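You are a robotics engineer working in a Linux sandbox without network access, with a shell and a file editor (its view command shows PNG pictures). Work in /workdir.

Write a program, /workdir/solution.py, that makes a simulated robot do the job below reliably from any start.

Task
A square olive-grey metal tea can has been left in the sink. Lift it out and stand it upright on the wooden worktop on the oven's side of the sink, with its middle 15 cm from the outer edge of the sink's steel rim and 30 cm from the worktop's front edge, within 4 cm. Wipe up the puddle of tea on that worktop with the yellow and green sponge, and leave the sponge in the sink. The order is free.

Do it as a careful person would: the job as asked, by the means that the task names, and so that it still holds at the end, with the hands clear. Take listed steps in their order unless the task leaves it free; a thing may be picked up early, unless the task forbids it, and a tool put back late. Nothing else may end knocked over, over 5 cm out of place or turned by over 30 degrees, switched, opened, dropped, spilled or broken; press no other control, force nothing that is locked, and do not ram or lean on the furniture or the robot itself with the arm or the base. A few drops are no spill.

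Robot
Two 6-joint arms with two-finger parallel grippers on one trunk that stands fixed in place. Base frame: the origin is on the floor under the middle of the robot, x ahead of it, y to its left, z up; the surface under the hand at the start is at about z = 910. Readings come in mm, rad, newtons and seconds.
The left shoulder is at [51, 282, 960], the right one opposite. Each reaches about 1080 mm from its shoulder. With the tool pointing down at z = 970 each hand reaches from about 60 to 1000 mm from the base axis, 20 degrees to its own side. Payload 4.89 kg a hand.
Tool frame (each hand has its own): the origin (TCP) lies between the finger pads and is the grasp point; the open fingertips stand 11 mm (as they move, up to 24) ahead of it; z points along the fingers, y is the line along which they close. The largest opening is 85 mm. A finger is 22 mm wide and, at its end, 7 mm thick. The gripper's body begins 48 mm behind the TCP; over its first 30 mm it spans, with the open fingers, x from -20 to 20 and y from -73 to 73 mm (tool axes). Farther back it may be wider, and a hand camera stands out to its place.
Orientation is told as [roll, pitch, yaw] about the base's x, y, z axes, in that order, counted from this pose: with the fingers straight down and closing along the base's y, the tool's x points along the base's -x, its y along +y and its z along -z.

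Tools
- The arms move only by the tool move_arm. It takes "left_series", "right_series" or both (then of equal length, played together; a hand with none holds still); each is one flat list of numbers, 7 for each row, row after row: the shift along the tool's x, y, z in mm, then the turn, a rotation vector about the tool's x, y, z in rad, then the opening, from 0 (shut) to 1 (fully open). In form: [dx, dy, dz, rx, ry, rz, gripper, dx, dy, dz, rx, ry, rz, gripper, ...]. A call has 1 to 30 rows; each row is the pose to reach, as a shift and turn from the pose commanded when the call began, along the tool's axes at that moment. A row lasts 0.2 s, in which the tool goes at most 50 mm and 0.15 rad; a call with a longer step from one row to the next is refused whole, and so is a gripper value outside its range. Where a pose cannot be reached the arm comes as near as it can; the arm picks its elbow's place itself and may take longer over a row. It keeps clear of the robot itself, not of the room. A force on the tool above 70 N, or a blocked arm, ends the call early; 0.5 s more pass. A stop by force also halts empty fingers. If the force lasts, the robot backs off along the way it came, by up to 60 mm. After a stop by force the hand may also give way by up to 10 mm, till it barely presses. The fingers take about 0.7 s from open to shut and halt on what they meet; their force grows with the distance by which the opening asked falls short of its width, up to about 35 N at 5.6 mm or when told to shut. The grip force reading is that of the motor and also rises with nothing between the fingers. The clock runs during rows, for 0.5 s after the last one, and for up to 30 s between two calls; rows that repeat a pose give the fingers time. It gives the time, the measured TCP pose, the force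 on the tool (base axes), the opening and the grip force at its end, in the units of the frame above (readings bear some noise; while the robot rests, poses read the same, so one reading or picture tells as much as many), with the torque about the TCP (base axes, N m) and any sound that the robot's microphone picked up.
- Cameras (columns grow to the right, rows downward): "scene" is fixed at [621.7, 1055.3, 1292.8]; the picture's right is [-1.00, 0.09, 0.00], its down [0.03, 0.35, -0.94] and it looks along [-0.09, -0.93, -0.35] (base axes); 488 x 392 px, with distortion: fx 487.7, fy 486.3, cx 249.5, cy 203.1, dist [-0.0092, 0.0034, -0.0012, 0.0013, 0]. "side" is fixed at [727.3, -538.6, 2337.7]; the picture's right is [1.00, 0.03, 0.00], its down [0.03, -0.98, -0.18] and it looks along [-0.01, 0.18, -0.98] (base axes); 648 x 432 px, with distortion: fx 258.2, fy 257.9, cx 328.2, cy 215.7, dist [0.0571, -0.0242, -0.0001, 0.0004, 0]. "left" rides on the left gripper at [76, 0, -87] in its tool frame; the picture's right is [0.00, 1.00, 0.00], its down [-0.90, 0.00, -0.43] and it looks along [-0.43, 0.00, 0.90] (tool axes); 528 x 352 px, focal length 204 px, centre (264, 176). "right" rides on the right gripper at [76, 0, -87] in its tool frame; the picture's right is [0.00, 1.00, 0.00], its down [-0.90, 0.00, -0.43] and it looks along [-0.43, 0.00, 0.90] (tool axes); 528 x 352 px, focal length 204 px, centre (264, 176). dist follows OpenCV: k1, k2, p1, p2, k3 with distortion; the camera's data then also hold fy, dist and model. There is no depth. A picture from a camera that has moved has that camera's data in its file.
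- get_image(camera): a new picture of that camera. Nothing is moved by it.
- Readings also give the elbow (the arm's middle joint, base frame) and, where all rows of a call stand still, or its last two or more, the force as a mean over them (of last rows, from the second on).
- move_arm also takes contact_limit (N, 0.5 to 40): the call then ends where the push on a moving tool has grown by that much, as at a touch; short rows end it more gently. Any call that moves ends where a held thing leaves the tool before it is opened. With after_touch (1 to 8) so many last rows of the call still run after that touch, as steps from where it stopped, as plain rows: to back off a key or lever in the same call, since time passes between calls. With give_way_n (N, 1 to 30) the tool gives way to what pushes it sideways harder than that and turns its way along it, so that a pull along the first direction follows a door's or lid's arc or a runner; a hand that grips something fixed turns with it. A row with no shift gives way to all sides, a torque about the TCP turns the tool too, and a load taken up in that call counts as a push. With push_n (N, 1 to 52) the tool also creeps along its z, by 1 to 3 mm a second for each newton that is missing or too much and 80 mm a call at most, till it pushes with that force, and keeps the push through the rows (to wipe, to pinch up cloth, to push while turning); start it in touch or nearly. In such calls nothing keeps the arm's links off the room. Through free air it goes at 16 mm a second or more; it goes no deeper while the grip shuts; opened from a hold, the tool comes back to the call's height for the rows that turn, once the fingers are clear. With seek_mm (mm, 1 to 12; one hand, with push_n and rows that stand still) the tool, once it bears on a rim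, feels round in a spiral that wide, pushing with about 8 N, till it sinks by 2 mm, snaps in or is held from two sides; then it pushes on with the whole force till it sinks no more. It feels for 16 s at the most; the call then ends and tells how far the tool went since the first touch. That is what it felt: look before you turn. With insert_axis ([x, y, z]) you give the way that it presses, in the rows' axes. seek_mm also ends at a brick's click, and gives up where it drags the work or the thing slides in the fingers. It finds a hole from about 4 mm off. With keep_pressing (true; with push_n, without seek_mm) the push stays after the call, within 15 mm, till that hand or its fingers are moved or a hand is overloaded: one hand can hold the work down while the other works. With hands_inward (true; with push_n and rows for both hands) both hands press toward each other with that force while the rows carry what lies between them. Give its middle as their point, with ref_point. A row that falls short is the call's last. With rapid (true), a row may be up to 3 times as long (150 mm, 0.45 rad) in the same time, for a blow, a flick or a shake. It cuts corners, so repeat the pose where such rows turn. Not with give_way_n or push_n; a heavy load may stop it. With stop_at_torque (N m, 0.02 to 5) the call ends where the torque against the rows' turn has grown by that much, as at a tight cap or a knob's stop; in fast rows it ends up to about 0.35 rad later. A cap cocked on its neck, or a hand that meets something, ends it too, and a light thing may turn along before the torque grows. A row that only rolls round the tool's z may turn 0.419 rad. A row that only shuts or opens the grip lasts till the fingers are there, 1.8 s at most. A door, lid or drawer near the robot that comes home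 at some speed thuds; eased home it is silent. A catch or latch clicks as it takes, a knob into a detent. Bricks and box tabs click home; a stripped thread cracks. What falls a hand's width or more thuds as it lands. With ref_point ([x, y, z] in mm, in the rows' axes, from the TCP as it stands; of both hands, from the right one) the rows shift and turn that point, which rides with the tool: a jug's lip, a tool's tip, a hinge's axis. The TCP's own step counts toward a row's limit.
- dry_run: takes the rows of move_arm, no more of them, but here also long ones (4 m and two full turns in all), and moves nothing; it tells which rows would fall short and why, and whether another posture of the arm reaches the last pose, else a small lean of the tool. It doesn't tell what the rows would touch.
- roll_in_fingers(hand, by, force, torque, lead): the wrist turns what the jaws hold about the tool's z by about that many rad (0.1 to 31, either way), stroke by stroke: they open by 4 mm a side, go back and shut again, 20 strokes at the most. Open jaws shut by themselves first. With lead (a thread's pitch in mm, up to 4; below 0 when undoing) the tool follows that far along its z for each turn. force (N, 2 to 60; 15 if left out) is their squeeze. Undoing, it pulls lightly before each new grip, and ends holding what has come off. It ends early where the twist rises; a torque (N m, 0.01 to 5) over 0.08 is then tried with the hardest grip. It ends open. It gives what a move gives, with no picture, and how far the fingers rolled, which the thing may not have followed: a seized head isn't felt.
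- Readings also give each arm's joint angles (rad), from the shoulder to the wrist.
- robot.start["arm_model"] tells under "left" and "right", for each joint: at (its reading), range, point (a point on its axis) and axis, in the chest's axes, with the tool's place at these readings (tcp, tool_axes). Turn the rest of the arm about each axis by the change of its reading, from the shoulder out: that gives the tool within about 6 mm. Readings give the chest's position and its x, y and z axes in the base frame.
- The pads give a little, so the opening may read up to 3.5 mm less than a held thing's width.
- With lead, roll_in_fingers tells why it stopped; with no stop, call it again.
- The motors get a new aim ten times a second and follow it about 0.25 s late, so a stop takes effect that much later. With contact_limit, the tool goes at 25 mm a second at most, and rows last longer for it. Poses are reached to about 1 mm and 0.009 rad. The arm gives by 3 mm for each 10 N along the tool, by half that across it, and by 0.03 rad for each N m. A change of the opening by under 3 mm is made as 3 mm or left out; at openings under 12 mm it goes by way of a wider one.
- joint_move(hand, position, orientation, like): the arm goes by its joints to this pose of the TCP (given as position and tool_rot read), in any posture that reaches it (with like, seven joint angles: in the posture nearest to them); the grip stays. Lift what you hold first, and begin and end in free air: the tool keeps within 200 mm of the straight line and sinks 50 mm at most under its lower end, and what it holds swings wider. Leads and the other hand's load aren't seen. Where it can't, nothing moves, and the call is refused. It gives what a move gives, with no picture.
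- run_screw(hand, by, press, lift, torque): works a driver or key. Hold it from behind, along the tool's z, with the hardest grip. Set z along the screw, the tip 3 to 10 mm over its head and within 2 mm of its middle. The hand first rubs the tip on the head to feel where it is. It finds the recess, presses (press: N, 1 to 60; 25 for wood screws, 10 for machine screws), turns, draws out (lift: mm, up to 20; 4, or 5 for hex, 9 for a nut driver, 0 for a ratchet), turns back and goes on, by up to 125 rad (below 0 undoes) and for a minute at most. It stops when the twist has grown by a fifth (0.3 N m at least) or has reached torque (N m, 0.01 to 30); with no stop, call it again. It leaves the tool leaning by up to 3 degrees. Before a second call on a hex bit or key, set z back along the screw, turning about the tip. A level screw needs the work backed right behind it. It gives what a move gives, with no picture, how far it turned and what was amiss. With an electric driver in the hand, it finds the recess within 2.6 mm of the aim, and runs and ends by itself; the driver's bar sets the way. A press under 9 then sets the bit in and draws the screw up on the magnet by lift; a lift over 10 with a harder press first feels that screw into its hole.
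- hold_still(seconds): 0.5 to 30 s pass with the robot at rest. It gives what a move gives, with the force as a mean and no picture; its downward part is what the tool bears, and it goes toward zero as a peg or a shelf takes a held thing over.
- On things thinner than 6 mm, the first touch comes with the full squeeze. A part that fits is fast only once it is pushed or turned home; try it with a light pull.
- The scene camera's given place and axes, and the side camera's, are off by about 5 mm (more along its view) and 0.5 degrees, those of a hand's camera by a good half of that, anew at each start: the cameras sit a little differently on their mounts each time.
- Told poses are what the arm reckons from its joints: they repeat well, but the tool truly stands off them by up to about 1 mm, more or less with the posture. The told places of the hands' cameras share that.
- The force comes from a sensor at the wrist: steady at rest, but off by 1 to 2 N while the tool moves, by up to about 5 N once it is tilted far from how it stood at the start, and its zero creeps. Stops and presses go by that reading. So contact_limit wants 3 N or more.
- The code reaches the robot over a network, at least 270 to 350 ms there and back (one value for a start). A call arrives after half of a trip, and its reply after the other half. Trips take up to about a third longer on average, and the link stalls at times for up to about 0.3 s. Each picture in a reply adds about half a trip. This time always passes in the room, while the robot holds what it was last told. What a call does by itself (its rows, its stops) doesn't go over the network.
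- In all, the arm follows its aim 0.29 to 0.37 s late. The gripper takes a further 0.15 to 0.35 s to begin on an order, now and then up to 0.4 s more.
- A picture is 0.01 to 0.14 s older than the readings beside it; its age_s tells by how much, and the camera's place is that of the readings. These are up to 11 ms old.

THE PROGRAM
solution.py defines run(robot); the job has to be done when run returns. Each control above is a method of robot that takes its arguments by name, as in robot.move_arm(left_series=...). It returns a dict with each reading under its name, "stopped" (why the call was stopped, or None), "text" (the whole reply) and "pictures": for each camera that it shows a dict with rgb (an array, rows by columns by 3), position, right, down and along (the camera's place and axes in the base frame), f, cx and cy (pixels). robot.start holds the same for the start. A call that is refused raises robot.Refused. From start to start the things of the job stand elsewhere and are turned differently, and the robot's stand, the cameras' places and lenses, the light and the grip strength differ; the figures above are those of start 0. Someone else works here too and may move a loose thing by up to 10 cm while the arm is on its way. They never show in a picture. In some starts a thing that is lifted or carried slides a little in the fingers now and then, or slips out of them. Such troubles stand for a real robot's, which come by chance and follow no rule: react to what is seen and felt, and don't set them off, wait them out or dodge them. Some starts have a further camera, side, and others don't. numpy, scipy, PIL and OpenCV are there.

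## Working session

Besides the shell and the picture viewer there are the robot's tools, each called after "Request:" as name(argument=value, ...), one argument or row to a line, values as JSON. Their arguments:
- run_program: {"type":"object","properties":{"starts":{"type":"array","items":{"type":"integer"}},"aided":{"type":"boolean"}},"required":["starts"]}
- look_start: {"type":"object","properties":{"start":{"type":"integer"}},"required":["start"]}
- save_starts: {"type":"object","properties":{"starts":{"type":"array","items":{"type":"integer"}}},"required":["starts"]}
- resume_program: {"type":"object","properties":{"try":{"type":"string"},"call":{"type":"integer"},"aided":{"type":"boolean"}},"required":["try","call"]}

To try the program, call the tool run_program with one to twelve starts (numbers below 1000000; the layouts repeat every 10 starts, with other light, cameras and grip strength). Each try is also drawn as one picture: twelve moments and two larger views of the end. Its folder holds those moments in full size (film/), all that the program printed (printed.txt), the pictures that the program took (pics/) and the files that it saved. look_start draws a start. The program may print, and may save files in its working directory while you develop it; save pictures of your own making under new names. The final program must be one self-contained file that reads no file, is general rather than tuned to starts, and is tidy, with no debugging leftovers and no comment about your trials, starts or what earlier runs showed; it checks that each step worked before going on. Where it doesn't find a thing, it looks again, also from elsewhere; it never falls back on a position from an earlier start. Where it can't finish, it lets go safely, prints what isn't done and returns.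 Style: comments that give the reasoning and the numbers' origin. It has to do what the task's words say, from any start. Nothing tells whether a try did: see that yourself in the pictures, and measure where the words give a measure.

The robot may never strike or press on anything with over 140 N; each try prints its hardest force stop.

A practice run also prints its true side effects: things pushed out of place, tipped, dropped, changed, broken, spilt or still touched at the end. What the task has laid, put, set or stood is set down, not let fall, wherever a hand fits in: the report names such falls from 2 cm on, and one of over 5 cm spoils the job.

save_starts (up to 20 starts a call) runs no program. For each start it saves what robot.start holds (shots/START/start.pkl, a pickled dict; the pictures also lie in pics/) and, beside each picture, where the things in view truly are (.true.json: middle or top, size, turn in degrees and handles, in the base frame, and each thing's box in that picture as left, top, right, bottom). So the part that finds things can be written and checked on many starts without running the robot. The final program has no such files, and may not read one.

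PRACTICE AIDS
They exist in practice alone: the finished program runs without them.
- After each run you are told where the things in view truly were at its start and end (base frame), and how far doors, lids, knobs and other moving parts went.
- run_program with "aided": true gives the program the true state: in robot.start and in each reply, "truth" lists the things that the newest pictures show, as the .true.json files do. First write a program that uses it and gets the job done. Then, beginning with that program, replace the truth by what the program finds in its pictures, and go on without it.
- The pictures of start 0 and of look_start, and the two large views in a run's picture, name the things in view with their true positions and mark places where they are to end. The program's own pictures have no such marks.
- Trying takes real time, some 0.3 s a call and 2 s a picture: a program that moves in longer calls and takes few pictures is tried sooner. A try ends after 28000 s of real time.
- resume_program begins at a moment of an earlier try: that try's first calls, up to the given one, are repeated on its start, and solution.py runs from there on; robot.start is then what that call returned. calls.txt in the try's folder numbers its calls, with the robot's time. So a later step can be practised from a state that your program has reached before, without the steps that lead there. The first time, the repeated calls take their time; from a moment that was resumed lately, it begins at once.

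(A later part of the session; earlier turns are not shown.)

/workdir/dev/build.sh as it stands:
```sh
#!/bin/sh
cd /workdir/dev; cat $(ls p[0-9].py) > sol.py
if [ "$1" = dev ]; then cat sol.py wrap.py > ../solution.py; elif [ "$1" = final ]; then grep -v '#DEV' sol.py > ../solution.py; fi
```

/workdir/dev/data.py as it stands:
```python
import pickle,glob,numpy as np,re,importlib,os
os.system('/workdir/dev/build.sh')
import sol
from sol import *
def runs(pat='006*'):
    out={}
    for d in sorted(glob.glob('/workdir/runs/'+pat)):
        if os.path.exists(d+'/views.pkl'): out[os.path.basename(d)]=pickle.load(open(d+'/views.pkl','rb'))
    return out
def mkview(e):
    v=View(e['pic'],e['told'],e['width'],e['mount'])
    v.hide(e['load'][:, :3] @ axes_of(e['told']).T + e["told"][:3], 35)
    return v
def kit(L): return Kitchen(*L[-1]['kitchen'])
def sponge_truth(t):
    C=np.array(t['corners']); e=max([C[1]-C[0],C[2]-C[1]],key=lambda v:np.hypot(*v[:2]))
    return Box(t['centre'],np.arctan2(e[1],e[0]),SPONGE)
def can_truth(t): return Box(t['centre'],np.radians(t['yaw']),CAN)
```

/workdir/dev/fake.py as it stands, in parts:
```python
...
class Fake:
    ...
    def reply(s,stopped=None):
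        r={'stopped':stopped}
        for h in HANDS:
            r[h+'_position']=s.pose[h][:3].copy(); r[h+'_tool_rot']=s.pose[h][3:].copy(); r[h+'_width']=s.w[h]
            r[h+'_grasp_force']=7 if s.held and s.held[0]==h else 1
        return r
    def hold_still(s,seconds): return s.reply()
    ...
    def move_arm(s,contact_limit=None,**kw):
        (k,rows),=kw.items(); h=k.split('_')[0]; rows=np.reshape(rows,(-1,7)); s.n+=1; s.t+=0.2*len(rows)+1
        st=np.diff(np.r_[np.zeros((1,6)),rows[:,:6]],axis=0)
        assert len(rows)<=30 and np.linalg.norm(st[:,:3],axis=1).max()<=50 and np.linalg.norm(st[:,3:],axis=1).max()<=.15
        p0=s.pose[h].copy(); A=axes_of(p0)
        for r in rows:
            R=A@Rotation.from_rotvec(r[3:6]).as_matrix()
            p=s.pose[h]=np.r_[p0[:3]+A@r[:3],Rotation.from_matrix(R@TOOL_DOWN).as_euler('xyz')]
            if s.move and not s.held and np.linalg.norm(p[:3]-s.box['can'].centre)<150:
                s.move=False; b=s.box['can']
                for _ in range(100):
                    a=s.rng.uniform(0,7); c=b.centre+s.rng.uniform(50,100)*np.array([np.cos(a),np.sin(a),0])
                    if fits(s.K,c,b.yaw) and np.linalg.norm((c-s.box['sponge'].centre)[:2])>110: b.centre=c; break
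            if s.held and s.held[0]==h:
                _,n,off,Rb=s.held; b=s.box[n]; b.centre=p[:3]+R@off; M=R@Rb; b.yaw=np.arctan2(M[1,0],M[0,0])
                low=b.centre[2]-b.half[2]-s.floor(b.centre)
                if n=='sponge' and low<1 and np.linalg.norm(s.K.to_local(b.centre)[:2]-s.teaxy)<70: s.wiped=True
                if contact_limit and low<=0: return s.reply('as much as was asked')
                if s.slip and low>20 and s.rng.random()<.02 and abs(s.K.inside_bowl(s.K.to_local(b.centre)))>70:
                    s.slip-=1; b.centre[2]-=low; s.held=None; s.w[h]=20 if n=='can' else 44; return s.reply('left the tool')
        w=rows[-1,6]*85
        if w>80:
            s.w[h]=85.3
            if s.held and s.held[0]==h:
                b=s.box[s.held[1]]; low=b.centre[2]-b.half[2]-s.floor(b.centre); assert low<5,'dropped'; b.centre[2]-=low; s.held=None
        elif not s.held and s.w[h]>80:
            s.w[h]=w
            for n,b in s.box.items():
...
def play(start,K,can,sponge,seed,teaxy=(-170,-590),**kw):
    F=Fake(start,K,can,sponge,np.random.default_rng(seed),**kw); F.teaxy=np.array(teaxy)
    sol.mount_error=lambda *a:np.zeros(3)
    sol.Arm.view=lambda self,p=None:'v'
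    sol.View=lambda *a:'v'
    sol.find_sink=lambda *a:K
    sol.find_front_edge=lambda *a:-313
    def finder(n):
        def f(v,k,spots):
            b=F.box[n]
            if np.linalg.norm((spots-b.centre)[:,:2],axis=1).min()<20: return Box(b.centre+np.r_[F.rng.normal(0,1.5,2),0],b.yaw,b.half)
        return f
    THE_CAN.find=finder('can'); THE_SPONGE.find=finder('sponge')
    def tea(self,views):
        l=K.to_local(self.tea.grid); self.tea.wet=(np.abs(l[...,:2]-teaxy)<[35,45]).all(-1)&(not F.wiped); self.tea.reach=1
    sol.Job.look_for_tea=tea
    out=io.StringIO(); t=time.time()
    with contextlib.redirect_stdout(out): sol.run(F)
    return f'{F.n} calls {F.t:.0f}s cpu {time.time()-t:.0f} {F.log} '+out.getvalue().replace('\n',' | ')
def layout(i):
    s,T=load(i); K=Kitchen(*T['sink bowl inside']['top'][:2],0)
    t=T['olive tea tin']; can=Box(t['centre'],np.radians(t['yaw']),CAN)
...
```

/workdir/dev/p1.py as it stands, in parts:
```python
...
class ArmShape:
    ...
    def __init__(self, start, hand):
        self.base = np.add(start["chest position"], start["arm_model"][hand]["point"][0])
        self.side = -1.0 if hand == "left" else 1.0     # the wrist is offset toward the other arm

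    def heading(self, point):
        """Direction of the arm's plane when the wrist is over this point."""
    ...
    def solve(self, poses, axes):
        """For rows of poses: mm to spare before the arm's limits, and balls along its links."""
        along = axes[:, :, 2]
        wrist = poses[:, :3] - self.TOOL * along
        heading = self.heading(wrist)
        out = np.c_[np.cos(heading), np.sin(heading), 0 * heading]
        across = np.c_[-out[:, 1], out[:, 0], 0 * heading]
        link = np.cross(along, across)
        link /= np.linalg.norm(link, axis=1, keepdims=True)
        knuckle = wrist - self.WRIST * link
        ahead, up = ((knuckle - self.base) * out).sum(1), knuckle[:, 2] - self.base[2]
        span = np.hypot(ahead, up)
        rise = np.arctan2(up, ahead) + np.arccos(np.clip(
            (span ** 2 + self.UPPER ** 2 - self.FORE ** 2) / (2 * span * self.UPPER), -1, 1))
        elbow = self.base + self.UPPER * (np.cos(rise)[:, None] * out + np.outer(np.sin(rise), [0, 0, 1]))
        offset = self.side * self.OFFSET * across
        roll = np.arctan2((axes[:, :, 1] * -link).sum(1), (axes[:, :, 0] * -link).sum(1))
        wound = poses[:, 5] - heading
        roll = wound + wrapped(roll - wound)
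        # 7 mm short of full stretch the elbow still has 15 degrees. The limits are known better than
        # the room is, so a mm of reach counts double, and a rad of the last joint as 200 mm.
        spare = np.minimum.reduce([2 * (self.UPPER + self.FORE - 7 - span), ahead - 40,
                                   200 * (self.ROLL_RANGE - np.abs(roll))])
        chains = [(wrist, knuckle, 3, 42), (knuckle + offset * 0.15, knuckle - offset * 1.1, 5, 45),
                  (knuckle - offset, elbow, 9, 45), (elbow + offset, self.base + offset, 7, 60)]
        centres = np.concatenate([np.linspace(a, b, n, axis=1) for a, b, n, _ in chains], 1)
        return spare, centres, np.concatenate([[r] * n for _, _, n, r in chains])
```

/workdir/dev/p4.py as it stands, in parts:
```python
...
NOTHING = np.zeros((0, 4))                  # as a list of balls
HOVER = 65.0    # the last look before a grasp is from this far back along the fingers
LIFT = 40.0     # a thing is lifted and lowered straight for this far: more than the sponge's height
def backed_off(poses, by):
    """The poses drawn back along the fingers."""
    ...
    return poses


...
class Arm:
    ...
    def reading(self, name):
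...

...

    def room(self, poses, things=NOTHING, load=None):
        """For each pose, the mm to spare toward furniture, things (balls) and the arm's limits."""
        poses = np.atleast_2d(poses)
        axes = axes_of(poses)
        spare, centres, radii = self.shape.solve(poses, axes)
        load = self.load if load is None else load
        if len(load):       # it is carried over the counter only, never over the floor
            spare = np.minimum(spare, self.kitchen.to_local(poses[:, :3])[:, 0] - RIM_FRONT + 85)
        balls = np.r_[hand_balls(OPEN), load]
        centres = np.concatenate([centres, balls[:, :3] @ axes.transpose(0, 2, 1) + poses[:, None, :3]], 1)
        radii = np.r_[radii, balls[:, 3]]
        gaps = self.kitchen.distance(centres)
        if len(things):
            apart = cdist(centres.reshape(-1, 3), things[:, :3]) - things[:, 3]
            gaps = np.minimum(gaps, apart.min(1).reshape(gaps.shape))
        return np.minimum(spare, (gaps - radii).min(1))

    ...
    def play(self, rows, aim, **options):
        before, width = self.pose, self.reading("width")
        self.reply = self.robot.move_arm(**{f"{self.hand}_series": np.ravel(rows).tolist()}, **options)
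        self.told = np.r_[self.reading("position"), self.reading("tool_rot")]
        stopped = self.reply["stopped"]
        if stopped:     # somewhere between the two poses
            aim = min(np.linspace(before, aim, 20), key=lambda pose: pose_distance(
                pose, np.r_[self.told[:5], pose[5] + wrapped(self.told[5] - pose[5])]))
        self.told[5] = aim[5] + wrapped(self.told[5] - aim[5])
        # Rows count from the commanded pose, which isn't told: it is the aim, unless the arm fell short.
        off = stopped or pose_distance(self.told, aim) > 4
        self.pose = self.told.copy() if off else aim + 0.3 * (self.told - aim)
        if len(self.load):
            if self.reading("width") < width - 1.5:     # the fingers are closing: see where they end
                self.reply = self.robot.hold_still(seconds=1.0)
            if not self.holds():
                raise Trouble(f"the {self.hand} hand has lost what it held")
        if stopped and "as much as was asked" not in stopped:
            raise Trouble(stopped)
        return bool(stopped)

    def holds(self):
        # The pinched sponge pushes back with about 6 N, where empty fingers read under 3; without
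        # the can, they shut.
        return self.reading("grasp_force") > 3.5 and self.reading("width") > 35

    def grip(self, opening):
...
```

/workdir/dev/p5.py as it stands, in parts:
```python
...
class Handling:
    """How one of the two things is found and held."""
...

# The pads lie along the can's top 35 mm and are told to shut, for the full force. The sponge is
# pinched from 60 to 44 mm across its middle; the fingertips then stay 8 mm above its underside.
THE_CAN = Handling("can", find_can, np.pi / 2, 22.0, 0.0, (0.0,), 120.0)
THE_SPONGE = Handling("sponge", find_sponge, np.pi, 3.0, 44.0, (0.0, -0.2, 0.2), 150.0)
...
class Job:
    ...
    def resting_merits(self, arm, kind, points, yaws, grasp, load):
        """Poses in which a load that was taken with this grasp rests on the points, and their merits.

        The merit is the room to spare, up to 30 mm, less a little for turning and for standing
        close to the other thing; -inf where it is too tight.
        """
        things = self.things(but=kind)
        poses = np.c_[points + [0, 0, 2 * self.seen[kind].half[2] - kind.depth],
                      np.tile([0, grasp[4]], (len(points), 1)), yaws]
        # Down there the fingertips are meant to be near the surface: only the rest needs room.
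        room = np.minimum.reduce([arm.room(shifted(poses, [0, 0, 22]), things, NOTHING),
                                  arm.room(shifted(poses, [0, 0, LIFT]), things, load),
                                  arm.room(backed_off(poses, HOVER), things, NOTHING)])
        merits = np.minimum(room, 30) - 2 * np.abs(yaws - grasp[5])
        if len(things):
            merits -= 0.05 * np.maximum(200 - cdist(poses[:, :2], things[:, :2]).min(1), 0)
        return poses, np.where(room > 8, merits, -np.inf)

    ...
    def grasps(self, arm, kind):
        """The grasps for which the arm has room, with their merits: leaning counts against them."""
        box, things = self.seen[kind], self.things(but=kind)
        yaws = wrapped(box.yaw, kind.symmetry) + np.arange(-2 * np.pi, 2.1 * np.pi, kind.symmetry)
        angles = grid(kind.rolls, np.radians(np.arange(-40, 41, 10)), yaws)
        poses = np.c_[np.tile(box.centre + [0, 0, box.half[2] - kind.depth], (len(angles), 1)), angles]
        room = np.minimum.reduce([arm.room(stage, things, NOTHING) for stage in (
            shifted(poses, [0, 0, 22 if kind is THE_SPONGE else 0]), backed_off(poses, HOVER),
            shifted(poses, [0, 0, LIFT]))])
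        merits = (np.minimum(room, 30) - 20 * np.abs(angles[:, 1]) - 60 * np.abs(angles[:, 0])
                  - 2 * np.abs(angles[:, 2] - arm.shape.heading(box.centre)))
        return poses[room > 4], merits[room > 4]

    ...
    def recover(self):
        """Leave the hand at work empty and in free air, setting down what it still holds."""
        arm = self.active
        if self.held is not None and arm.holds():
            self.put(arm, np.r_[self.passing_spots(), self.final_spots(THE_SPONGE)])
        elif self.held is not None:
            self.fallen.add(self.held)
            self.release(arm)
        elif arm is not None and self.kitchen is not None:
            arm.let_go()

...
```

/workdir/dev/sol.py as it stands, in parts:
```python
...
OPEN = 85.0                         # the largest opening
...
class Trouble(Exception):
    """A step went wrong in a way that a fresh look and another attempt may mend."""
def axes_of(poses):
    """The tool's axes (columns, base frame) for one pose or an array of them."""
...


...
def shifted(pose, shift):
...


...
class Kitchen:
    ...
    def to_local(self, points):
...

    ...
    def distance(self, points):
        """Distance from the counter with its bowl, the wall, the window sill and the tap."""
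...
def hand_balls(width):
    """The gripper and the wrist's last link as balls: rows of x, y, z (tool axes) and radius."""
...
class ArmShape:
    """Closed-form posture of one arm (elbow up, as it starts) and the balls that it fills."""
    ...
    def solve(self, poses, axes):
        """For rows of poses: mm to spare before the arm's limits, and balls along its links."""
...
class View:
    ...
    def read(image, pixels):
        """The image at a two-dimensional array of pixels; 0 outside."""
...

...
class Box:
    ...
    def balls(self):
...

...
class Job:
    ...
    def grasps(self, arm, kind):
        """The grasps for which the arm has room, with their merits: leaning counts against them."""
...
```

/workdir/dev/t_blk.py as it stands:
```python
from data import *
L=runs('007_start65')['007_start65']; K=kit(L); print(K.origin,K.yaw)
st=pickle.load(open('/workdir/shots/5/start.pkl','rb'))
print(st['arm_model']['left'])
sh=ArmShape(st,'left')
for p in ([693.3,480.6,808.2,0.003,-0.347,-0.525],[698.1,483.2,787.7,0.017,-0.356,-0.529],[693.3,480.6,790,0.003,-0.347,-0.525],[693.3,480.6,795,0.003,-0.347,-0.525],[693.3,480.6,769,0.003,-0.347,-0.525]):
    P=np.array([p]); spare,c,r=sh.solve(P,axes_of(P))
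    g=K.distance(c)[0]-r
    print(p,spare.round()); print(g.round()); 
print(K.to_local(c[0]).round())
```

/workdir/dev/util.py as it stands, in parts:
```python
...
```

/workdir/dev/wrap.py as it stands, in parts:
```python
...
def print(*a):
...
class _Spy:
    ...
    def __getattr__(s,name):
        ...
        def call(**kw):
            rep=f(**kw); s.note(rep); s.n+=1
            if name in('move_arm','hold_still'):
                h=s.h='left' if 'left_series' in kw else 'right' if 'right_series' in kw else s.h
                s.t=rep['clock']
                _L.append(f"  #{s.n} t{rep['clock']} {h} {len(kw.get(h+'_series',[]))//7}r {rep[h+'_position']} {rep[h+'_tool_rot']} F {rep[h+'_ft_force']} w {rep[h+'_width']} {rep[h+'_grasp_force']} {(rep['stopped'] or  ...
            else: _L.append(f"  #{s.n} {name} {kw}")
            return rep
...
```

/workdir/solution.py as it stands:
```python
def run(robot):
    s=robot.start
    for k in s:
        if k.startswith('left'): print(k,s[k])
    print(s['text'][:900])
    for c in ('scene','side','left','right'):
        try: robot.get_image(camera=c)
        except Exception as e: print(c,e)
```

View /workdir/dev/c.png

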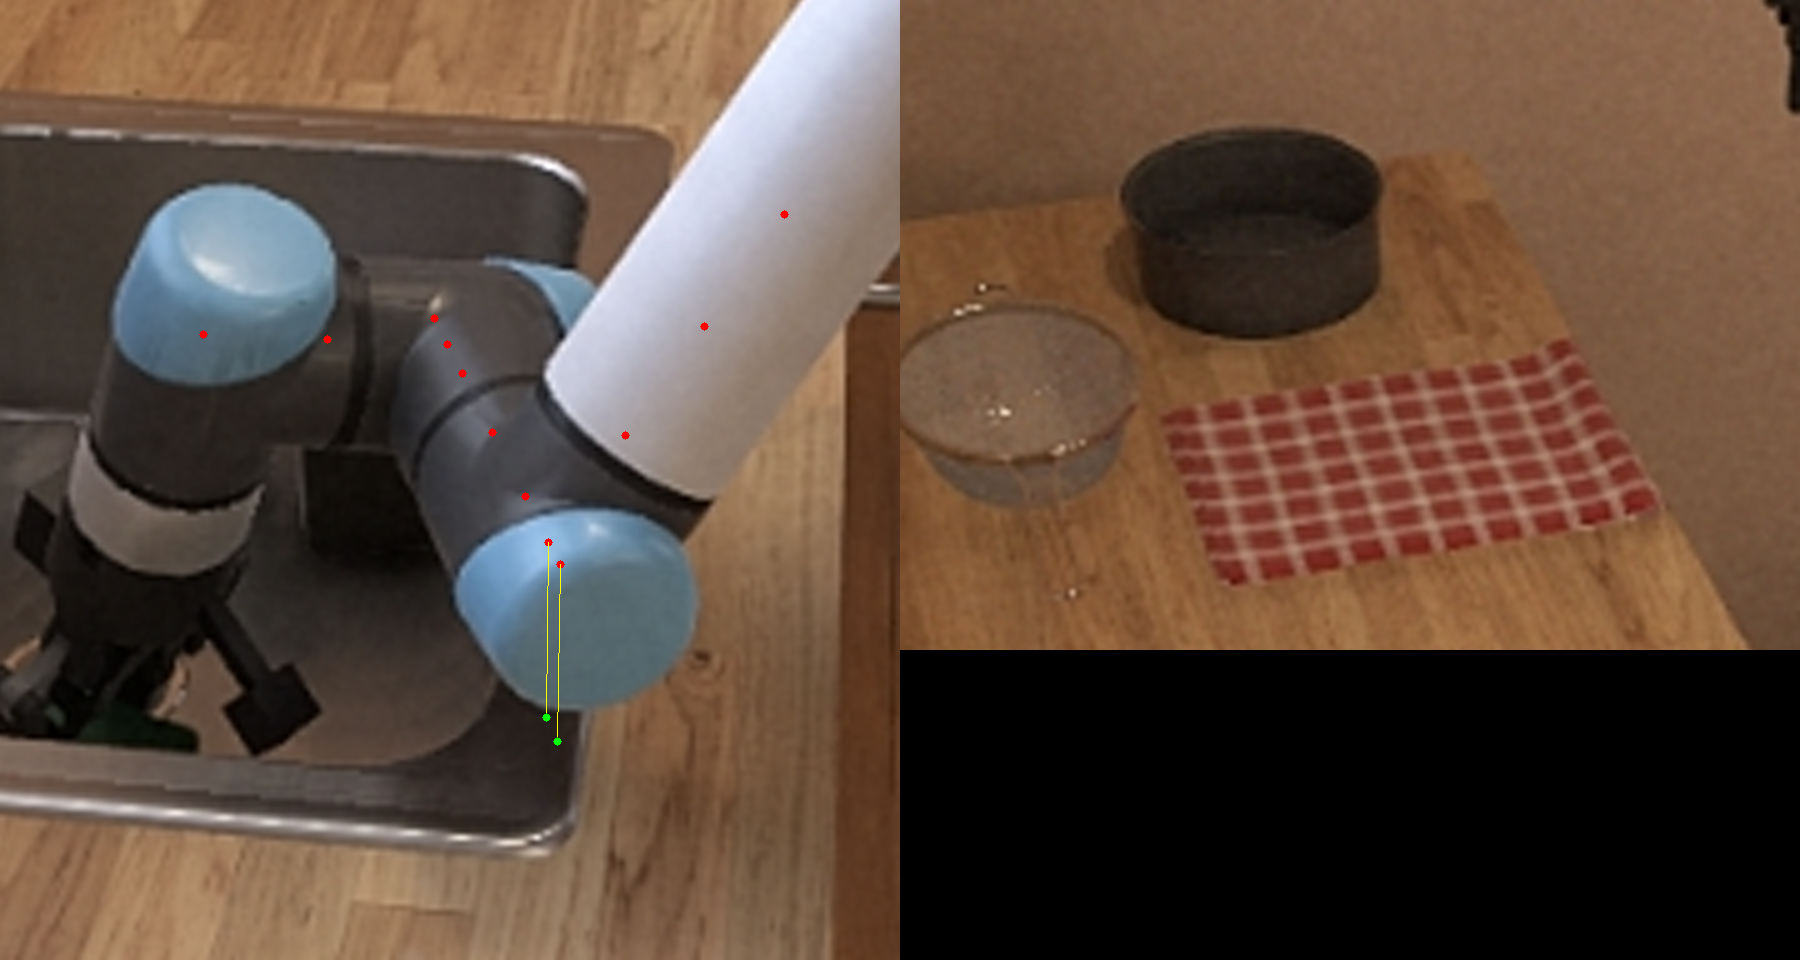

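```bash
cd /workdir && cat dev/sol.py > solution.py && cat >> solution.py <<'E'

def run(robot):
    s=robot.start
    pose=np.r_[s['left_position'],s['left_tool_rot']]; print(pose)
    A=axes_of(pose)
    for k in range(24):
        r=robot.move_arm(left_series=[*(np.array([0,0,-2.0])@A),0,0,0,44/85])
        lines=[l for l in r['text'].splitlines() if 'leant' in l or 'press' in l or 'stopp' in l]
        print(k,r['left_position'],r['left_tool_rot'],r['left_ft_force'],r['left_joint angles'],lines)
        if r['stopped'] or any('leant' in l for l in lines) or abs(r['left_tool_rot'][0]-pose[3])>0.005 or r['left_ft_force'][2]>5: break
    robot.move_arm(left_series=[*(np.array([0,0,20.0])@A),0,0,0,44/85])
E
```

```text
(no output)
```

Request:
resume_program(
  try="007_start65",
  call=32,
)

```text
start 65: the program ran to its end; ended at 111 s after 19 calls; force stops 0; side effects: sponge is still touched; picture: runs/009_start65/film.png
truly, at the start (base frame, mm): olive tea tin middle [612.0, 251.0, 787.0], turned 105.0 degrees; right kitchen unit worktop top [688.0, -497.0, 910.0], turned -90.0 degrees; sponge middle [800.0, -153.0, 926.0]; sink bowl inside top [693.0, 400.0, 740.0], turned -90.0 degrees; tap spout middle [850.0, 400.0, 1182.0], turned to 0.0 degrees (shut 0.0, open 60.0); tap lever middle [928.0, 340.0, 982.0], turned to -0.0 degrees (shut 0.0, open 40.0); oven mode dial middle [365.0, -95.0, 806.0], turned to 0.0 degrees (shut 0.0, open 270.0)
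truly, at the end (base frame, mm): olive tea tin middle [612.0, 251.0, 787.0], turned 105.0 degrees; right kitchen unit worktop top [688.0, -497.0, 910.0], turned -90.0 degrees; sponge middle [698.0, 478.0, 773.0]; sink bowl inside top [693.0, 400.0, 740.0], turned -90.0 degrees; plug middle [922.0, 590.0, 926.0], turned -90.0 degrees; tap lever middle [928.0, 340.0, 982.0], turned to -0.0 degrees (shut 0.0, open 40.0); bar of soap middle [560.0, 810.0, 925.0], turned 100.0 degrees; oven temperature dial middle [365.0, -435.0, 806.0], turned to 0.0 degrees (shut 0.0, open 260.0); tea towel middle [550.0, -632.0, 913.0], its own corners [[717.0, -746.0, 911.0], [715.0, -741.0, 913.0], [708.0, -742.0, 914.0], [704.0, -742.0, 916.0]], 26% lying open; tap spout middle [850.0, 400.0, 1182.0], turned to 0.0 degrees (shut 0.0, open 60.0)
truly, parts that move: tap spout turns from 0 (shut) to 60 (open) degrees: 0 at the start, 0 to 0 on the way, 0 at the end; tap lever turns from 0 (shut) to 40 (open) degrees: -0 at the start, -0 to -0 on the way, -0 at the end; oven mode dial turns from 0 (shut) to 270 (open) degrees: 0 at the start, 0 to 0 on the way, 0 at the end; oven temperature dial turns from 0 (shut) to 260 (open) degrees: 0 at the start, 0 to 0 on the way, 0 at the end; oven door turns from 0 (shut) to 88 (open) degrees: -0 at the start, -0 to -0 on the way, -0 at the end; left kitchen unit sink cupboard door turns from 0 (shut) to 94 (open) degrees: 0 at the start, 0 to 0 on the way, 0 at the end
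[ 6.934e+02  4.808e+02  8.082e+02  3.000e-03 -3.470e-01 -5.250e-01]
0 [693.2, 480.5, 806.1] [0.003, -0.347, -0.525] [0.3, 0.5, 0.0] [-0.415, 0.541, 0.0, 1.948, 2.702, 1.295, -0.909] []
1 [693.5, 480.2, 804.0] [0.003, -0.347, -0.525] [0.6, 0.6, -0.1] [-0.415, 0.546, 0.0, 1.948, 2.707, 1.295, -0.909] []
2 [693.4, 480.3, 802.2] [0.003, -0.347, -0.525] [0.4, 0.5, 0.0] [-0.415, 0.55, 0.0, 1.95, 2.712, 1.295, -0.909] []
3 [693.2, 480.6, 800.1] [0.003, -0.347, -0.525] [0.5, 0.8, -0.1] [-0.415, 0.553, 0.0, 1.95, 2.716, 1.295, -0.909] []
4 [693.3, 480.5, 798.2] [0.003, -0.347, -0.525] [0.4, 0.6, 0.0] [-0.415, 0.559, 0.0, 1.95, 2.721, 1.295, -0.909] []
5 [693.4, 480.5, 795.9] [0.003, -0.347, -0.525] [0.5, 0.4, 0.3] [-0.415, 0.562, 0.0, 1.951, 2.726, 1.295, -0.909] []
6 [693.3, 480.6, 793.8] [0.003, -0.347, -0.525] [0.5, 0.5, 0.0] [-0.415, 0.567, 0.0, 1.951, 2.73, 1.295, -0.909] []
7 [693.5, 480.7, 791.9] [0.003, -0.347, -0.525] [0.2, 0.7, -0.1] [-0.415, 0.571, 0.0, 1.951, 2.735, 1.295, -0.909] []
8 [693.5, 480.4, 789.9] [0.003, -0.347, -0.525] [0.3, 0.8, 0.1] [-0.415, 0.576, 0.0, 1.951, 2.74, 1.295, -0.909] []
9 [693.6, 480.4, 787.9] [0.003, -0.347, -0.525] [0.1, 0.5, -0.1] [-0.415, 0.579, 0.0, 1.953, 2.744, 1.295, -0.909] []
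10 [693.5, 480.6, 786.0] [0.003, -0.347, -0.525] [0.4, 0.7, 0.2] [-0.415, 0.583, 0.0, 1.953, 2.749, 1.295, -0.909] []
11 [693.5, 480.5, 783.7] [0.003, -0.347, -0.525] [0.3, 0.7, -0.1] [-0.415, 0.588, 0.0, 1.953, 2.754, 1.295, -0.909] []
12 [693.4, 480.7, 781.7] [0.003, -0.347, -0.525] [0.1, 0.8, 0.4] [-0.415, 0.592, 0.0, 1.953, 2.758, 1.295, -0.909] []
13 [693.5, 480.4, 779.6] [0.003, -0.347, -0.525] [0.2, 0.5, 0.2] [-0.415, 0.597, 0.0, 1.953, 2.763, 1.295, -0.909] []
14 [693.3, 480.6, 777.7] [0.003, -0.347, -0.525] [0.1, 0.4, 0.4] [-0.415, 0.6, 0.0, 1.955, 2.768, 1.295, -0.909] []
15 [693.5, 480.6, 775.9] [0.003, -0.347, -0.525] [0.0, 0.3, 1.1] [-0.415, 0.604, 0.0, 1.955, 2.772, 1.295, -0.911] []
16 [693.3, 480.7, 774.5] [0.003, -0.347, -0.525] [0.3, 0.4, 1.5] [-0.415, 0.607, 0.0, 1.955, 2.777, 1.295, -0.911] []
17 [693.8, 480.9, 774.5] [0.005, -0.35, -0.525] [0.0, 0.3, 1.4] [-0.415, 0.609, 0.0, 1.955, 2.779, 1.295, -0.911] ['the left forearm leant on something, up to 15 N']
```

```bash
cd /workdir/dev && python - <<'E'
import re
def sub(f,a,b):
    s=open(f).read(); assert s.count(a)==1,(f,a,s.count(a)); open(f,'w').write(s.replace(a,b))
sub('p1.py','''        chains = [(wrist, knuckle, 3, 42), (knuckle + offset * 0.15, knuckle - offset * 1.1, 5, 45),
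                  (knuckle - offset, elbow, 9, 45), (elbow + offset, self.base + offset, 7, 60)]
        centres = np.concatenate([np.linspace(a, b, n, axis=1) for a, b, n, _ in chains], 1)
        return spare, centres, np.concatenate([[r] * n for _, _, n, r in chains])''',
'''        # The radii are generous, as nothing senses a touch of the links. The forearm's end, which
        # comes nearest to the rim when the hand is in the bowl, reaches 70 mm from its axis.
        chains = [(wrist, knuckle, 3, 55), (knuckle, knuckle - offset * 1.1, 4, 70),
                  (knuckle - offset, elbow, 9, 70), (elbow + offset, self.base + offset, 7, 75)]
        centres = np.concatenate([np.linspace(a, b, n, axis=1) for a, b, n, _ in chains], 1)
        return spare, centres, np.concatenate([[r] * n for _, _, n, r in chains]) + self.padding''')
sub('p1.py','''     # the wrist is offset toward the other arm
''','''     # the wrist is offset toward the other arm
        self.padding = 0.0                              # added to the links' radii
''')
sub('p4.py','''    def room(self, poses, things=NOTHING, load=None):
        """For each pose, the mm to spare toward furniture, things (balls) and the arm's limits."""
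''','''    def room(self, poses, things=NOTHING, load=None, low=False):
        """For each pose, the mm to spare toward furniture, things (balls) and the arm's limits.

        In a low pose the fingertips are meant to be near a surface, so they count as 22 mm higher.
        """
''')
sub('p4.py','''        centres = np.concatenate([centres, balls[:, :3] @ axes.transpose(0, 2, 1) + poses[:, None, :3]], 1)
        radii = np.r_[radii, balls[:, 3]]
''','''        of_hand = balls[:, :3] @ axes.transpose(0, 2, 1) + poses[:, None, :3]
        of_hand[:, balls[:, 2] > -20, 2] += 22 * low
        centres, radii = np.concatenate([centres, of_hand], 1), np.r_[radii, balls[:, 3]]
''')
sub('p5.py','''        # Down there the fingertips are meant to be near the surface: only the rest needs room.
        room = np.minimum.reduce([arm.room(shifted(poses, [0, 0, 22]), things, NOTHING),
''','''        room = np.minimum.reduce([arm.room(poses, things, NOTHING, low=True),
''')
sub('p5.py','''        room = np.minimum.reduce([arm.room(stage, things, NOTHING) for stage in (
            shifted(poses, [0, 0, 22 if kind is THE_SPONGE else 0]), backed_off(poses, HOVER),
            shifted(poses, [0, 0, LIFT]))])
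''','''        room = np.minimum.reduce([arm.room(poses, things, NOTHING, low=kind is THE_SPONGE),
                                  arm.room(shifted(poses, [0, 0, LIFT]), things, NOTHING),
                                  arm.room(backed_off(poses, HOVER), things, NOTHING)])
''')
sub('p4.py','''        stopped = self.reply["stopped"]
        if stopped: ''','''        stopped = self.reply["stopped"] or ""
        if stopped: ''')
sub('p4.py','''            if self.reading("width") < width - 1.5:     # the fingers are closing: see where they end
                self.reply = self.robot.hold_still(seconds=1.0)
            if not self.holds():
                raise Trouble(f"the {self.hand} hand has lost what it held")
        if stopped and "as much as was asked" not in stopped:
            raise Trouble(stopped)
''','''            if self.reading("width") < width - 1.5:     # the fingers are closing: see where they end
                self.reply = self.robot.hold_still(seconds=1.0)
            if "left the tool" in stopped or not self.holds():
                self.load = NOTHING
                raise Trouble(f"the {self.hand} hand has lost what it held")
        if "blocked" in stopped:        # so that the next plan keeps farther off
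            self.shape.padding += 10
        if stopped and "as much as was asked" not in stopped:
            raise Trouble(stopped)
''')
sub('p4.py','''        # The pinched sponge pushes back with about 6 N, where empty fingers read under 3; without
        # the can, they shut.
        return self.reading("grasp_force") > 3.5 and self.reading("width") > 35
''','''        # The pinched sponge pushes back with about 6 N, where empty fingers read under 3.
        return self.reading("grasp_force") > 3.5
''')
sub('p5.py','''# The pads lie along the can's top 35 mm and are told to shut, for the full force. The sponge is
# pinched from 60 to 44 mm across its middle; the fingertips then stay 8 mm above its underside.
THE_CAN = Handling("can", find_can, np.pi / 2, 22.0, 0.0, (0.0,), 120.0)''',
'''# The pads lie along the can's top 35 mm; an opening 10 mm under its body's width gives the full
# force. The sponge is pinched from 60 to 44 mm across its middle; the fingertips then stay 8 mm
# above its underside.
THE_CAN = Handling("can", find_can, np.pi / 2, 22.0, 62.0, (0.0,), 120.0)''')
sub('p5.py','if self.held is not None and arm.holds():','if self.held is not None and len(arm.load):')
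sub('wrap.py',"""if 'sound' in l or 'heard' in l] or ''}")""","""if 'sound' in l or 'heard' in l or 'leant' in l] or ''}")
                for l in rep['text'].splitlines():
                    if 'leant' in l: _b.print('!!',s.n,l)""")
sub('fake.py',"s.w[h]=20 if n=='can' else 44","s.w[h]=62 if n=='can' else 44")
E
./build.sh dev; (python fake.py plain 0 5 > o_a.txt & python fake.py plain 5 10 > o_b.txt; wait); cat o_a.txt o_b.txt | cut -c1-200
```

```text
0 49 calls 133s cpu 8 ['sponge:l0', 'can:l0'] The job is done. | 
1 47 calls 127s cpu 4 ['sponge:r0', 'can:l0'] The job is done. | 
2 47 calls 131s cpu 5 ['sponge:r0', 'can:l0'] The job is done. | 
3 58 calls 154s cpu 13 ['sponge:r0', 'sponge:l0', 'can:l-20'] The job is done. | 
4 49 calls 128s cpu 8 ['sponge:l-10', 'can:l-10'] The job is done. | 
5 48 calls 130s cpu 7 ['sponge:l-20', 'can:l-10'] The job is done. | 
6 48 calls 132s cpu 5 ['sponge:r10', 'can:l20'] The job is done. | 
7 47 calls 123s cpu 5 ['sponge:r0', 'can:r-20'] The job is done. | 
8 46 calls 120s cpu 5 ['sponge:r-20', 'can:r30'] The job is done. | 
9 48 calls 132s cpu 7 ['sponge:r0', 'can:l-30'] The job is done. | 
```

```bash
cd /workdir/dev && python - <<'E'
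def sub(f,a,b):
    s=open(f).read(); assert s.count(a)==1,(f,a,s.count(a)); open(f,'w').write(s.replace(a,b))
sub('fake.py',"            if s.move and not s.held","""            _,cc,rr=ArmShape(s.start,h).solve(p[None],axes_of(p[None])); s.worst=min(s.worst,(s.K.distance(cc)-rr).min())
            if s.move and not s.held""")
sub('fake.py',"{F.log} '","{F.log} links {F.worst:.0f} '")
E
python t_blk.py | tail -42 | head -17 | cut -c1-100; (python fake.py plain 0 10 > o_a.txt & python fake.py random 0 16 > o_b.txt; wait); cat o_a.txt o_b.txt | cut -c1-220
```

```text
[692.5 401.    0. ] 0.005
{'at': [0.04154, 0.11746, 0.0, 1.48562, 1.60239, 1.57045, 0.04067], 'range': [[-2.96706, 2.96706], [
[693.3, 480.6, 808.2, 0.003, -0.347, -0.525] [417.]
[110.  78.  51.  36.  33.  33.  33.  33.  71. 110. 149. 188. 227. 266.
 306. 348. 338. 280. 226. 180. 146. 132. 139.]
[698.1, 483.2, 787.7, 0.017, -0.356, -0.529] [418.]
[ 94.  61.  29.  14.  10.  10.  10.  10.  50.  90. 131. 171. 211. 251.
 292. 334. 327. 269. 216. 171. 140. 128. 139.]
[693.3, 480.6, 790, 0.003, -0.347, -0.525] [417.]
[ 97.  63.  33.  18.  15.  14.  14.  14.  55.  95. 135. 175. 215. 255.
 295. 338. 330. 272. 219. 174. 142. 129. 139.]
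[693.3, 480.6, 795, 0.003, -0.347, -0.525] [417.]
[101.  67.  38.  23.  20.  19.  19.  19.  59.  99. 139. 178. 218. 258.
 298. 341. 332. 274. 221. 175. 143. 130. 139.]
[693.3, 480.6, 769, 0.003, -0.347, -0.525] [417.]
[ 83.  47.  13.  -2.  -6.  -7.  -7.  -7.  35.  76. 117. 159. 200. 241.
 283. 326. 319. 262. 210. 166. 136. 126. 139.]
0 49 calls 133s cpu 9 ['sponge:l0', 'can:l0'] links 26 The job is done. | 
1 47 calls 127s cpu 5 ['sponge:r0', 'can:l0'] links 26 The job is done. | 
2 47 calls 131s cpu 6 ['sponge:r0', 'can:l0'] links 26 The job is done. | 
3 58 calls 154s cpu 12 ['sponge:r0', 'sponge:l0', 'can:l-20'] links 31 The job is done. | 
4 49 calls 128s cpu 7 ['sponge:l-10', 'can:l-10'] links 35 The job is done. | 
5 48 calls 130s cpu 6 ['sponge:l-20', 'can:l-10'] links 33 The job is done. | 
6 48 calls 132s cpu 5 ['sponge:r10', 'can:l20'] links 20 The job is done. | 
7 47 calls 123s cpu 4 ['sponge:r0', 'can:r-20'] links 26 The job is done. | 
8 46 calls 120s cpu 3 ['sponge:r-20', 'can:r30'] links 18 The job is done. | 
9 48 calls 132s cpu 5 ['sponge:r0', 'can:l-30'] links 9 The job is done. | 
0 [706. 350.] [107.  37.] 23 [ -43. -374.] 48 calls 130s cpu 8 ['sponge:r0', 'can:l-30'] links 17 The job is done. | 
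1 [691. 400.] [-93. 157.] 35 [ -89. -430.] 47 calls 129s cpu 8 ['sponge:l0', 'can:l-10'] links 29 The job is done. | 
2 [ 661. -300.] [  82. -143.] 61 [  27. -762.] 45 calls 125s cpu 4 ['sponge:r-30', 'can:r0'] links 29 The job is done. | 
3 [640. 250.] [78. 29.] 38 [ -85. -611.] 51 calls 135s cpu 8 ['sponge:r0', 'can:l-20'] links 26 The can is 10 mm from where it was expected. | The job is done. | 
4 [743. 450.] [-32. 106.] 70 [  81. -577.] 50 calls 133s cpu 6 ['sponge:l-30', 'can:l0'] links 28 The job is done. | 
5 [ 727. -300.] [  4. -75.] 22 [-104. -648.] 45 calls 117s cpu 5 ['sponge:r0', 'can:r-10'] links 30 The job is done. | 
6 [695. 350.] [-34. -44.] 36 [ -10. -509.] 48 calls 126s cpu 8 ['sponge:l-10', 'can:l-10'] links 37 The job is done. | 
7 [705. 400.] [ 72. -96.] 30 [  82. -857.] 57 calls 151s cpu 12 ['sponge:r0', 'sponge:l0', 'can:l-10'] links 26 Trouble: no free way for the right hand | The job is done. | 
8 [669. 250.] [-47. 101.] 79 [-101. -632.] 46 calls 122s cpu 6 ['sponge:r0', 'can:r-20'] links 26 The job is done. | 
9 [734. 450.] [27. 97.] 17 [  98. -413.] 49 calls 134s cpu 6 ['sponge:l-10', 'can:l0'] links 27 The job is done. | 
10 [745. 250.] [  85. -123.] 26 [-198. -502.] 47 calls 124s cpu 7 ['sponge:r0', 'can:r-20'] links 24 The job is done. | 
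11 [645. 400.] [ 111. -150.] 52 [ 110. -537.] 49 calls 130s cpu 6 ['sponge:r0', 'can:l-20'] links 22 The job is done. | 
12 [660. 450.] [ -81. -112.] 50 [-162. -511.] 48 calls 130s cpu 7 ['sponge:l0', 'can:l0'] links 27 The job is done. | 
13 [734. 400.] [ 81. -83.] 31 [ 110. -541.] 48 calls 132s cpu 5 ['sponge:l-30', 'can:l-10'] links 25 The job is done. | 
14 [730. 350.] [ 53. 126.] 77 [ -42. -464.] 47 calls 130s cpu 6 ['sponge:r0', 'can:l0'] links 26 The job is done. | 
15 [713. 400.] [ -40. -159.] 49 [-194. -486.] 51 calls 132s cpu 7 ['sponge:l0', 'can:l20'] links 20 The job is done. | 
```

```bash
cd /workdir/dev && cat > t_lay.py <<'E'
from fake import *
for i in (6,8,9):
    s,K,can,sp=layout(i)
    sol.mount_error=lambda *a:np.zeros(3)
    class R: start=s
    J=Job(R); J.kitchen=K
    for a in J.arms.values(): a.kitchen=K
    J.seen[THE_CAN]=can
    print(i,K.origin,K.to_local(can.centre).round(),round(np.degrees(can.yaw)))
    for a in J.arms.values():
        P,m=J.grasps(a,THE_CAN)
        for k in np.argsort(-m)[:4]:
            p=P[k][None]; sp_,c,r=a.shape.solve(p,axes_of(p)); g=K.distance(c)[0]-r
            hb=hand_balls(OPEN); gh=K.distance(hb[:,:3]@axes_of(p[0]).T+p[0,:3])-hb[:,3]
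            print('  ',a.hand,np.degrees(p[0,3:]).round(),round(m[k],1),'link',g.argmin(),g.min().round(),K.to_local(c[0,g.argmin()]).round(),'hand',hb[gh.argmin()].round(),gh.min().round())
E
python t_lay.py
```

```text
6 [743. 350.   0.] [ 101. -123.  787.] 47
   left [   0.   20. -133.] 9.5 link 6 51.0 [ -29.  -22. 1020.] hand [ -42.    0. -100.   25.] 27.0
   left [  0. -30. -43.] -1.3 link 0 52.0 [  13.  -40. 1022.] hand [-6. 46.  6.  6.] 33.0
   left [  0. -40. -43.] -1.8 link 6 14.0 [-110.  124.  948.] hand [-6. 46.  6.  6.] 33.0
   left [  0.  30. 137.] -4.9 link 0 52.0 [  13.  -40. 1022.] hand [  6. -46.   6.   6.] 33.0
8 [ 743. -300.    0.] [-127.   62.  787.] 11
   right [ 0. 30. 11.] 4.5 link 5 60.0 [ -84.  -22. 1072.] hand [ 80.   0. -98.  22.] 24.0
   right [ 0. 20. 11.] -2.9 link 0 82.0 [ -46.   78. 1040.] hand [ 80.   0. -98.  22.] 4.0
   left [   0.  -10. -169.] 2.0 link 6 80.0 [ -71.  247. 1062.] hand [ -42.    0. -100.   25.] 10.0
9 [743. 300.   0.] [119. -32. 787.] -40
   left [  0. -30. -40.] 3.3 link 6 15.0 [-78. 185. 984.] hand [-6. 46.  6.  6.] 17.0
   left [  0. -20.  50.] -0.2 link 5 46.0 [ -21.   13. 1020.] hand [  0. -54. -31.  15.] 12.0
   left [  0.  30. 140.] -0.2 link 6 15.0 [-78. 185. 984.] hand [  6. -46.   6.   6.] 17.0
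   left [  0. -30.  50.] -0.2 link 3 75.0 [ -53. -110.  993.] hand [ -6. -46.   6.   6.] 12.0
```

```bash
cd /workdir/dev && python - <<'E'
def sub(f,a,b):
    s=open(f).read(); assert s.count(a)==1,(f,a,s.count(a)); open(f,'w').write(s.replace(a,b))
sub('p1.py',"(knuckle, knuckle - offset * 1.1, 4, 70)","(knuckle, knuckle - offset * 1.35, 5, 72)")
E
./build.sh dev; python t_lay.py; (python fake.py plain 0 10 > o_a.txt & python fake.py random 16 32 > o_b.txt; wait); cat o_a.txt o_b.txt | cut -c1-220
```

```text
6 [743. 350.   0.] [ 101. -123.  787.] 47
   left [  0. -30. -43.] -1.3 link 7 46.0 [-86. 137. 984.] hand [-6. 46.  6.  6.] 33.0
   left [   0.   20. -133.] -4.1 link 7 45.0 [ -23.   11. 1020.] hand [ -42.    0. -100.   25.] 27.0
   left [  0.  30. 137.] -4.9 link 7 46.0 [-86. 137. 984.] hand [  6. -46.   6.   6.] 33.0
   left [  0. -40. -43.] -6.2 link 7 9.0 [-112.  157.  948.] hand [-6. 46.  6.  6.] 33.0
8 [ 743. -300.    0.] [-127.   62.  787.] 11
   right [ 0. 30. 11.] 2.4 link 5 58.0 [ -85.  -14. 1072.] hand [ 80.   0. -98.  22.] 24.0
   right [ 0. 20. 11.] -2.9 link 0 82.0 [ -46.   78. 1040.] hand [ 80.   0. -98.  22.] 4.0
   left [   0.  -10. -169.] 2.0 link 6 78.0 [ -78.  238. 1062.] hand [ -42.    0. -100.   25.] 10.0
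9 [743. 300.   0.] [119. -32. 787.] -40
   left [  0. -30.  50.] -0.2 link 3 73.0 [ -53. -110.  993.] hand [ -6. -46.   6.   6.] 12.0
   left [  0. -20.  50.] -0.8 link 5 44.0 [ -22.    5. 1020.] hand [  0. -54. -31.  15.] 12.0
   left [   0.   30. -130.] -2.9 link 3 73.0 [ -53. -110.  993.] hand [ 6. 46.  6.  6.] 12.0
   left [   0.   20. -130.] -3.5 link 5 44.0 [ -22.    5. 1020.] hand [  0.  54. -31.  15.] 12.0
0 49 calls 133s cpu 7 ['sponge:l0', 'can:l0'] links 24 The job is done. | 
1 47 calls 127s cpu 4 ['sponge:r0', 'can:l0'] links 24 The job is done. | 
2 47 calls 131s cpu 5 ['sponge:r0', 'can:l0'] links 24 The job is done. | 
3 58 calls 154s cpu 10 ['sponge:r0', 'sponge:l0', 'can:l-20'] links 26 The job is done. | 
4 49 calls 128s cpu 7 ['sponge:l-10', 'can:l-10'] links 28 The job is done. | 
5 48 calls 129s cpu 6 ['sponge:l-20', 'can:l-10'] links 30 The job is done. | 
6 48 calls 129s cpu 5 ['sponge:r10', 'can:l-30'] links 9 The job is done. | 
7 47 calls 123s cpu 4 ['sponge:r0', 'can:r-20'] links 24 The job is done. | 
8 46 calls 120s cpu 3 ['sponge:r-20', 'can:r30'] links 16 The job is done. | 
9 47 calls 131s cpu 5 ['sponge:r0', 'can:l-30'] links 20 The job is done. | 
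16 [698. 400.] [-106.  -53.] 69 [-242. -405.] 50 calls 134s cpu 10 ['sponge:l0', 'can:l-10'] links 24 The job is done. | 
17 [ 731. -300.] [ 15. -46.] 86 [-103. -637.] 45 calls 121s cpu 5 ['sponge:r0', 'can:r10'] links 28 The job is done. | 
18 [678. 250.] [ -57. -146.] 29 [ -36. -525.] 47 calls 126s cpu 8 ['sponge:r0', 'can:r-10'] links 28 The job is done. | 
19 [680. 300.] [ -59. -154.] 35 [  23. -454.] 48 calls 137s cpu 10 ['sponge:r0', 'can:r-10'] links 27 The job is done. | 
20 [664. 250.] [-98.   8.] 74 [-223. -809.] 47 calls 131s cpu 6 ['sponge:r0', 'can:r-10'] links 24 The job is done. | 
21 [724. 300.] [  55. -144.] 73 [ 123. -640.] 48 calls 129s cpu 5 ['sponge:r-10', 'can:r-10'] links 24 The job is done. | 
22 [674. 350.] [-107.   54.] 4 [ 125. -417.] 48 calls 128s cpu 6 ['sponge:l-10', 'can:l20'] links 13 The job is done. | 
23 [713. 300.] [ -97. -135.] 82 [  74. -755.] 49 calls 135s cpu 5 ['sponge:r10', 'can:r0'] links 21 The job is done. | 
24 [670. 400.] [19.  2.] 46 [ -34. -405.] 48 calls 131s cpu 7 ['sponge:r0', 'can:l-20'] links 24 The job is done. | 
25 [649. 450.] [-74. -46.] 1 [-177. -345.] 48 calls 129s cpu 7 ['sponge:l0', 'can:l0'] links 24 The job is done. | 
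26 [689. 350.] [-112.   75.] 56 [ -42. -530.] 48 calls 135s cpu 9 ['sponge:r0', 'can:l-10'] links 24 The job is done. | 
27 [714. 250.] [-98. -62.] 13 [  50. -855.] 47 calls 135s cpu 4 ['sponge:r0', 'can:r-10'] links 24 The job is done. | 
28 [732. 250.] [  69. -164.] 20 [-125. -404.] 48 calls 130s cpu 6 ['sponge:r0', 'can:l-20'] links 4 The job is done. | 
29 [636. 350.] [  5. -82.] 52 [-242. -655.] 49 calls 127s cpu 6 ['sponge:l0', 'can:l-10'] links 24 The job is done. | 
30 [658. 400.] [-106.   32.] 44 [  80. -690.] 50 calls 135s cpu 4 ['sponge:r0', 'can:l20'] links 24 The job is done. | 
31 [738. 300.] [ 45. -10.] 2 [-235. -833.] 48 calls 132s cpu 4 ['sponge:r0', 'can:l-20'] links 24 The job is done. | 
```

```bash
cd /workdir/dev && python - <<'E'
def sub(f,a,b):
    s=open(f).read(); assert s.count(a)==1,(f,a,s.count(a)); open(f,'w').write(s.replace(a,b))
sub('p1.py',"(knuckle, knuckle - offset * 1.35, 5, 72)","(knuckle, knuckle - offset * 1.3, 5, 80)")
sub('p1.py','''        # The radii are generous, as nothing senses a touch of the links. The forearm's end, which
        # comes nearest to the rim when the hand is in the bowl, reaches 70 mm from its axis.
''','''        # The radii have 10 mm added, as the wrist's sensor feels no touch of the links. The forearm's
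        # end, which comes nearest to the rim when the hand is in the bowl, reaches 70 mm from its axis.
''')
E
./build.sh dev; (python fake.py plain 0 10 > o_a.txt & python fake.py random 20 36 > o_b.txt; wait); cat o_a.txt o_b.txt | cut -c1-220
```

```text
0 46 calls 123s cpu 9 ['sponge:l-10', 'can:l0'] links 27 The job is done. | 
1 49 calls 129s cpu 6 ['sponge:r10', 'can:l0'] links 23 The job is done. | 
2 47 calls 131s cpu 6 ['sponge:r0', 'can:l0'] links 16 The job is done. | 
3 58 calls 154s cpu 9 ['sponge:r0', 'sponge:l10', 'can:l-20'] links 26 The job is done. | 
4 49 calls 128s cpu 6 ['sponge:l-10', 'can:l-10'] links 28 The job is done. | 
5 49 calls 128s cpu 8 ['sponge:l-20', 'can:l-10'] links 29 The job is done. | 
6 48 calls 129s cpu 5 ['sponge:r0', 'can:l-30'] links 9 The job is done. | 
7 49 calls 129s cpu 5 ['sponge:r-10', 'can:l-20'] links 24 The job is done. | 
8 45 calls 119s cpu 4 ['sponge:r-20', 'can:r30'] links 8 The job is done. | 
9 49 calls 135s cpu 5 ['sponge:r-10', 'can:l-30'] links 17 The job is done. | 
20 [664. 250.] [-98.   8.] 74 [-223. -809.] 48 calls 136s cpu 5 ['sponge:r-10', 'can:r-10'] links 26 The job is done. | 
21 [724. 300.] [  55. -144.] 73 [ 123. -640.] 48 calls 134s cpu 5 ['sponge:r-10', 'can:r-10'] links 29 The job is done. | 
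22 [674. 350.] [-107.   54.] 4 [ 125. -417.] 48 calls 128s cpu 5 ['sponge:l-10', 'can:l20'] links 13 The job is done. | 
23 [713. 300.] [ -97. -135.] 82 [  74. -755.] 49 calls 135s cpu 4 ['sponge:r10', 'can:r0'] links 13 The job is done. | 
24 [670. 400.] [19.  2.] 46 [ -34. -405.] 49 calls 130s cpu 6 ['sponge:l0', 'can:l-20'] links 29 The job is done. | 
25 [649. 450.] [-74. -46.] 1 [-177. -345.] 46 calls 125s cpu 8 ['sponge:l-10', 'can:l0'] links 29 The job is done. | 
26 [689. 350.] [-112.   75.] 56 [ -42. -530.] 47 calls 129s cpu 7 ['sponge:l-10', 'can:l-10'] links 31 The job is done. | 
27 [714. 250.] [-98. -62.] 13 [  50. -855.] 47 calls 134s cpu 5 ['sponge:r0', 'can:r-10'] links 16 The job is done. | 
28 [732. 250.] [  69. -164.] 20 [-125. -404.] 49 calls 131s cpu 9 ['sponge:r10', 'can:l-20'] links 4 The job is done. | 
29 [636. 350.] [  5. -82.] 52 [-242. -655.] 48 calls 127s cpu 9 ['sponge:l-10', 'can:l-10'] links 28 The job is done. | 
30 [658. 400.] [-106.   32.] 44 [  80. -690.] 49 calls 134s cpu 5 ['sponge:r0', 'can:l20'] links 16 The job is done. | 
31 [738. 300.] [ 45. -10.] 2 [-235. -833.] 49 calls 135s cpu 4 ['sponge:r-10', 'can:l-20'] links 27 The job is done. | 
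32 [649. 450.] [-32. -62.] 5 [ 119. -357.] 48 calls 128s cpu 6 ['sponge:l10', 'can:l0'] links 26 The job is done. | 
33 [683. 300.] [106. -86.] 56 [-114. -467.] 46 calls 131s cpu 6 ['sponge:r-10', 'can:r-20'] links 17 The job is done. | 
34 [ 630. -300.] [-67.  53.] 14 [  50. -402.] 52 calls 140s cpu 4 ['sponge:r-10', 'can:r0'] links 20 The job is done. | 
35 [671. 400.] [113. 156.] 39 [-250. -624.] 50 calls 129s cpu 6 ['sponge:l0', 'can:l-10'] links 24 The job is done. | 
```

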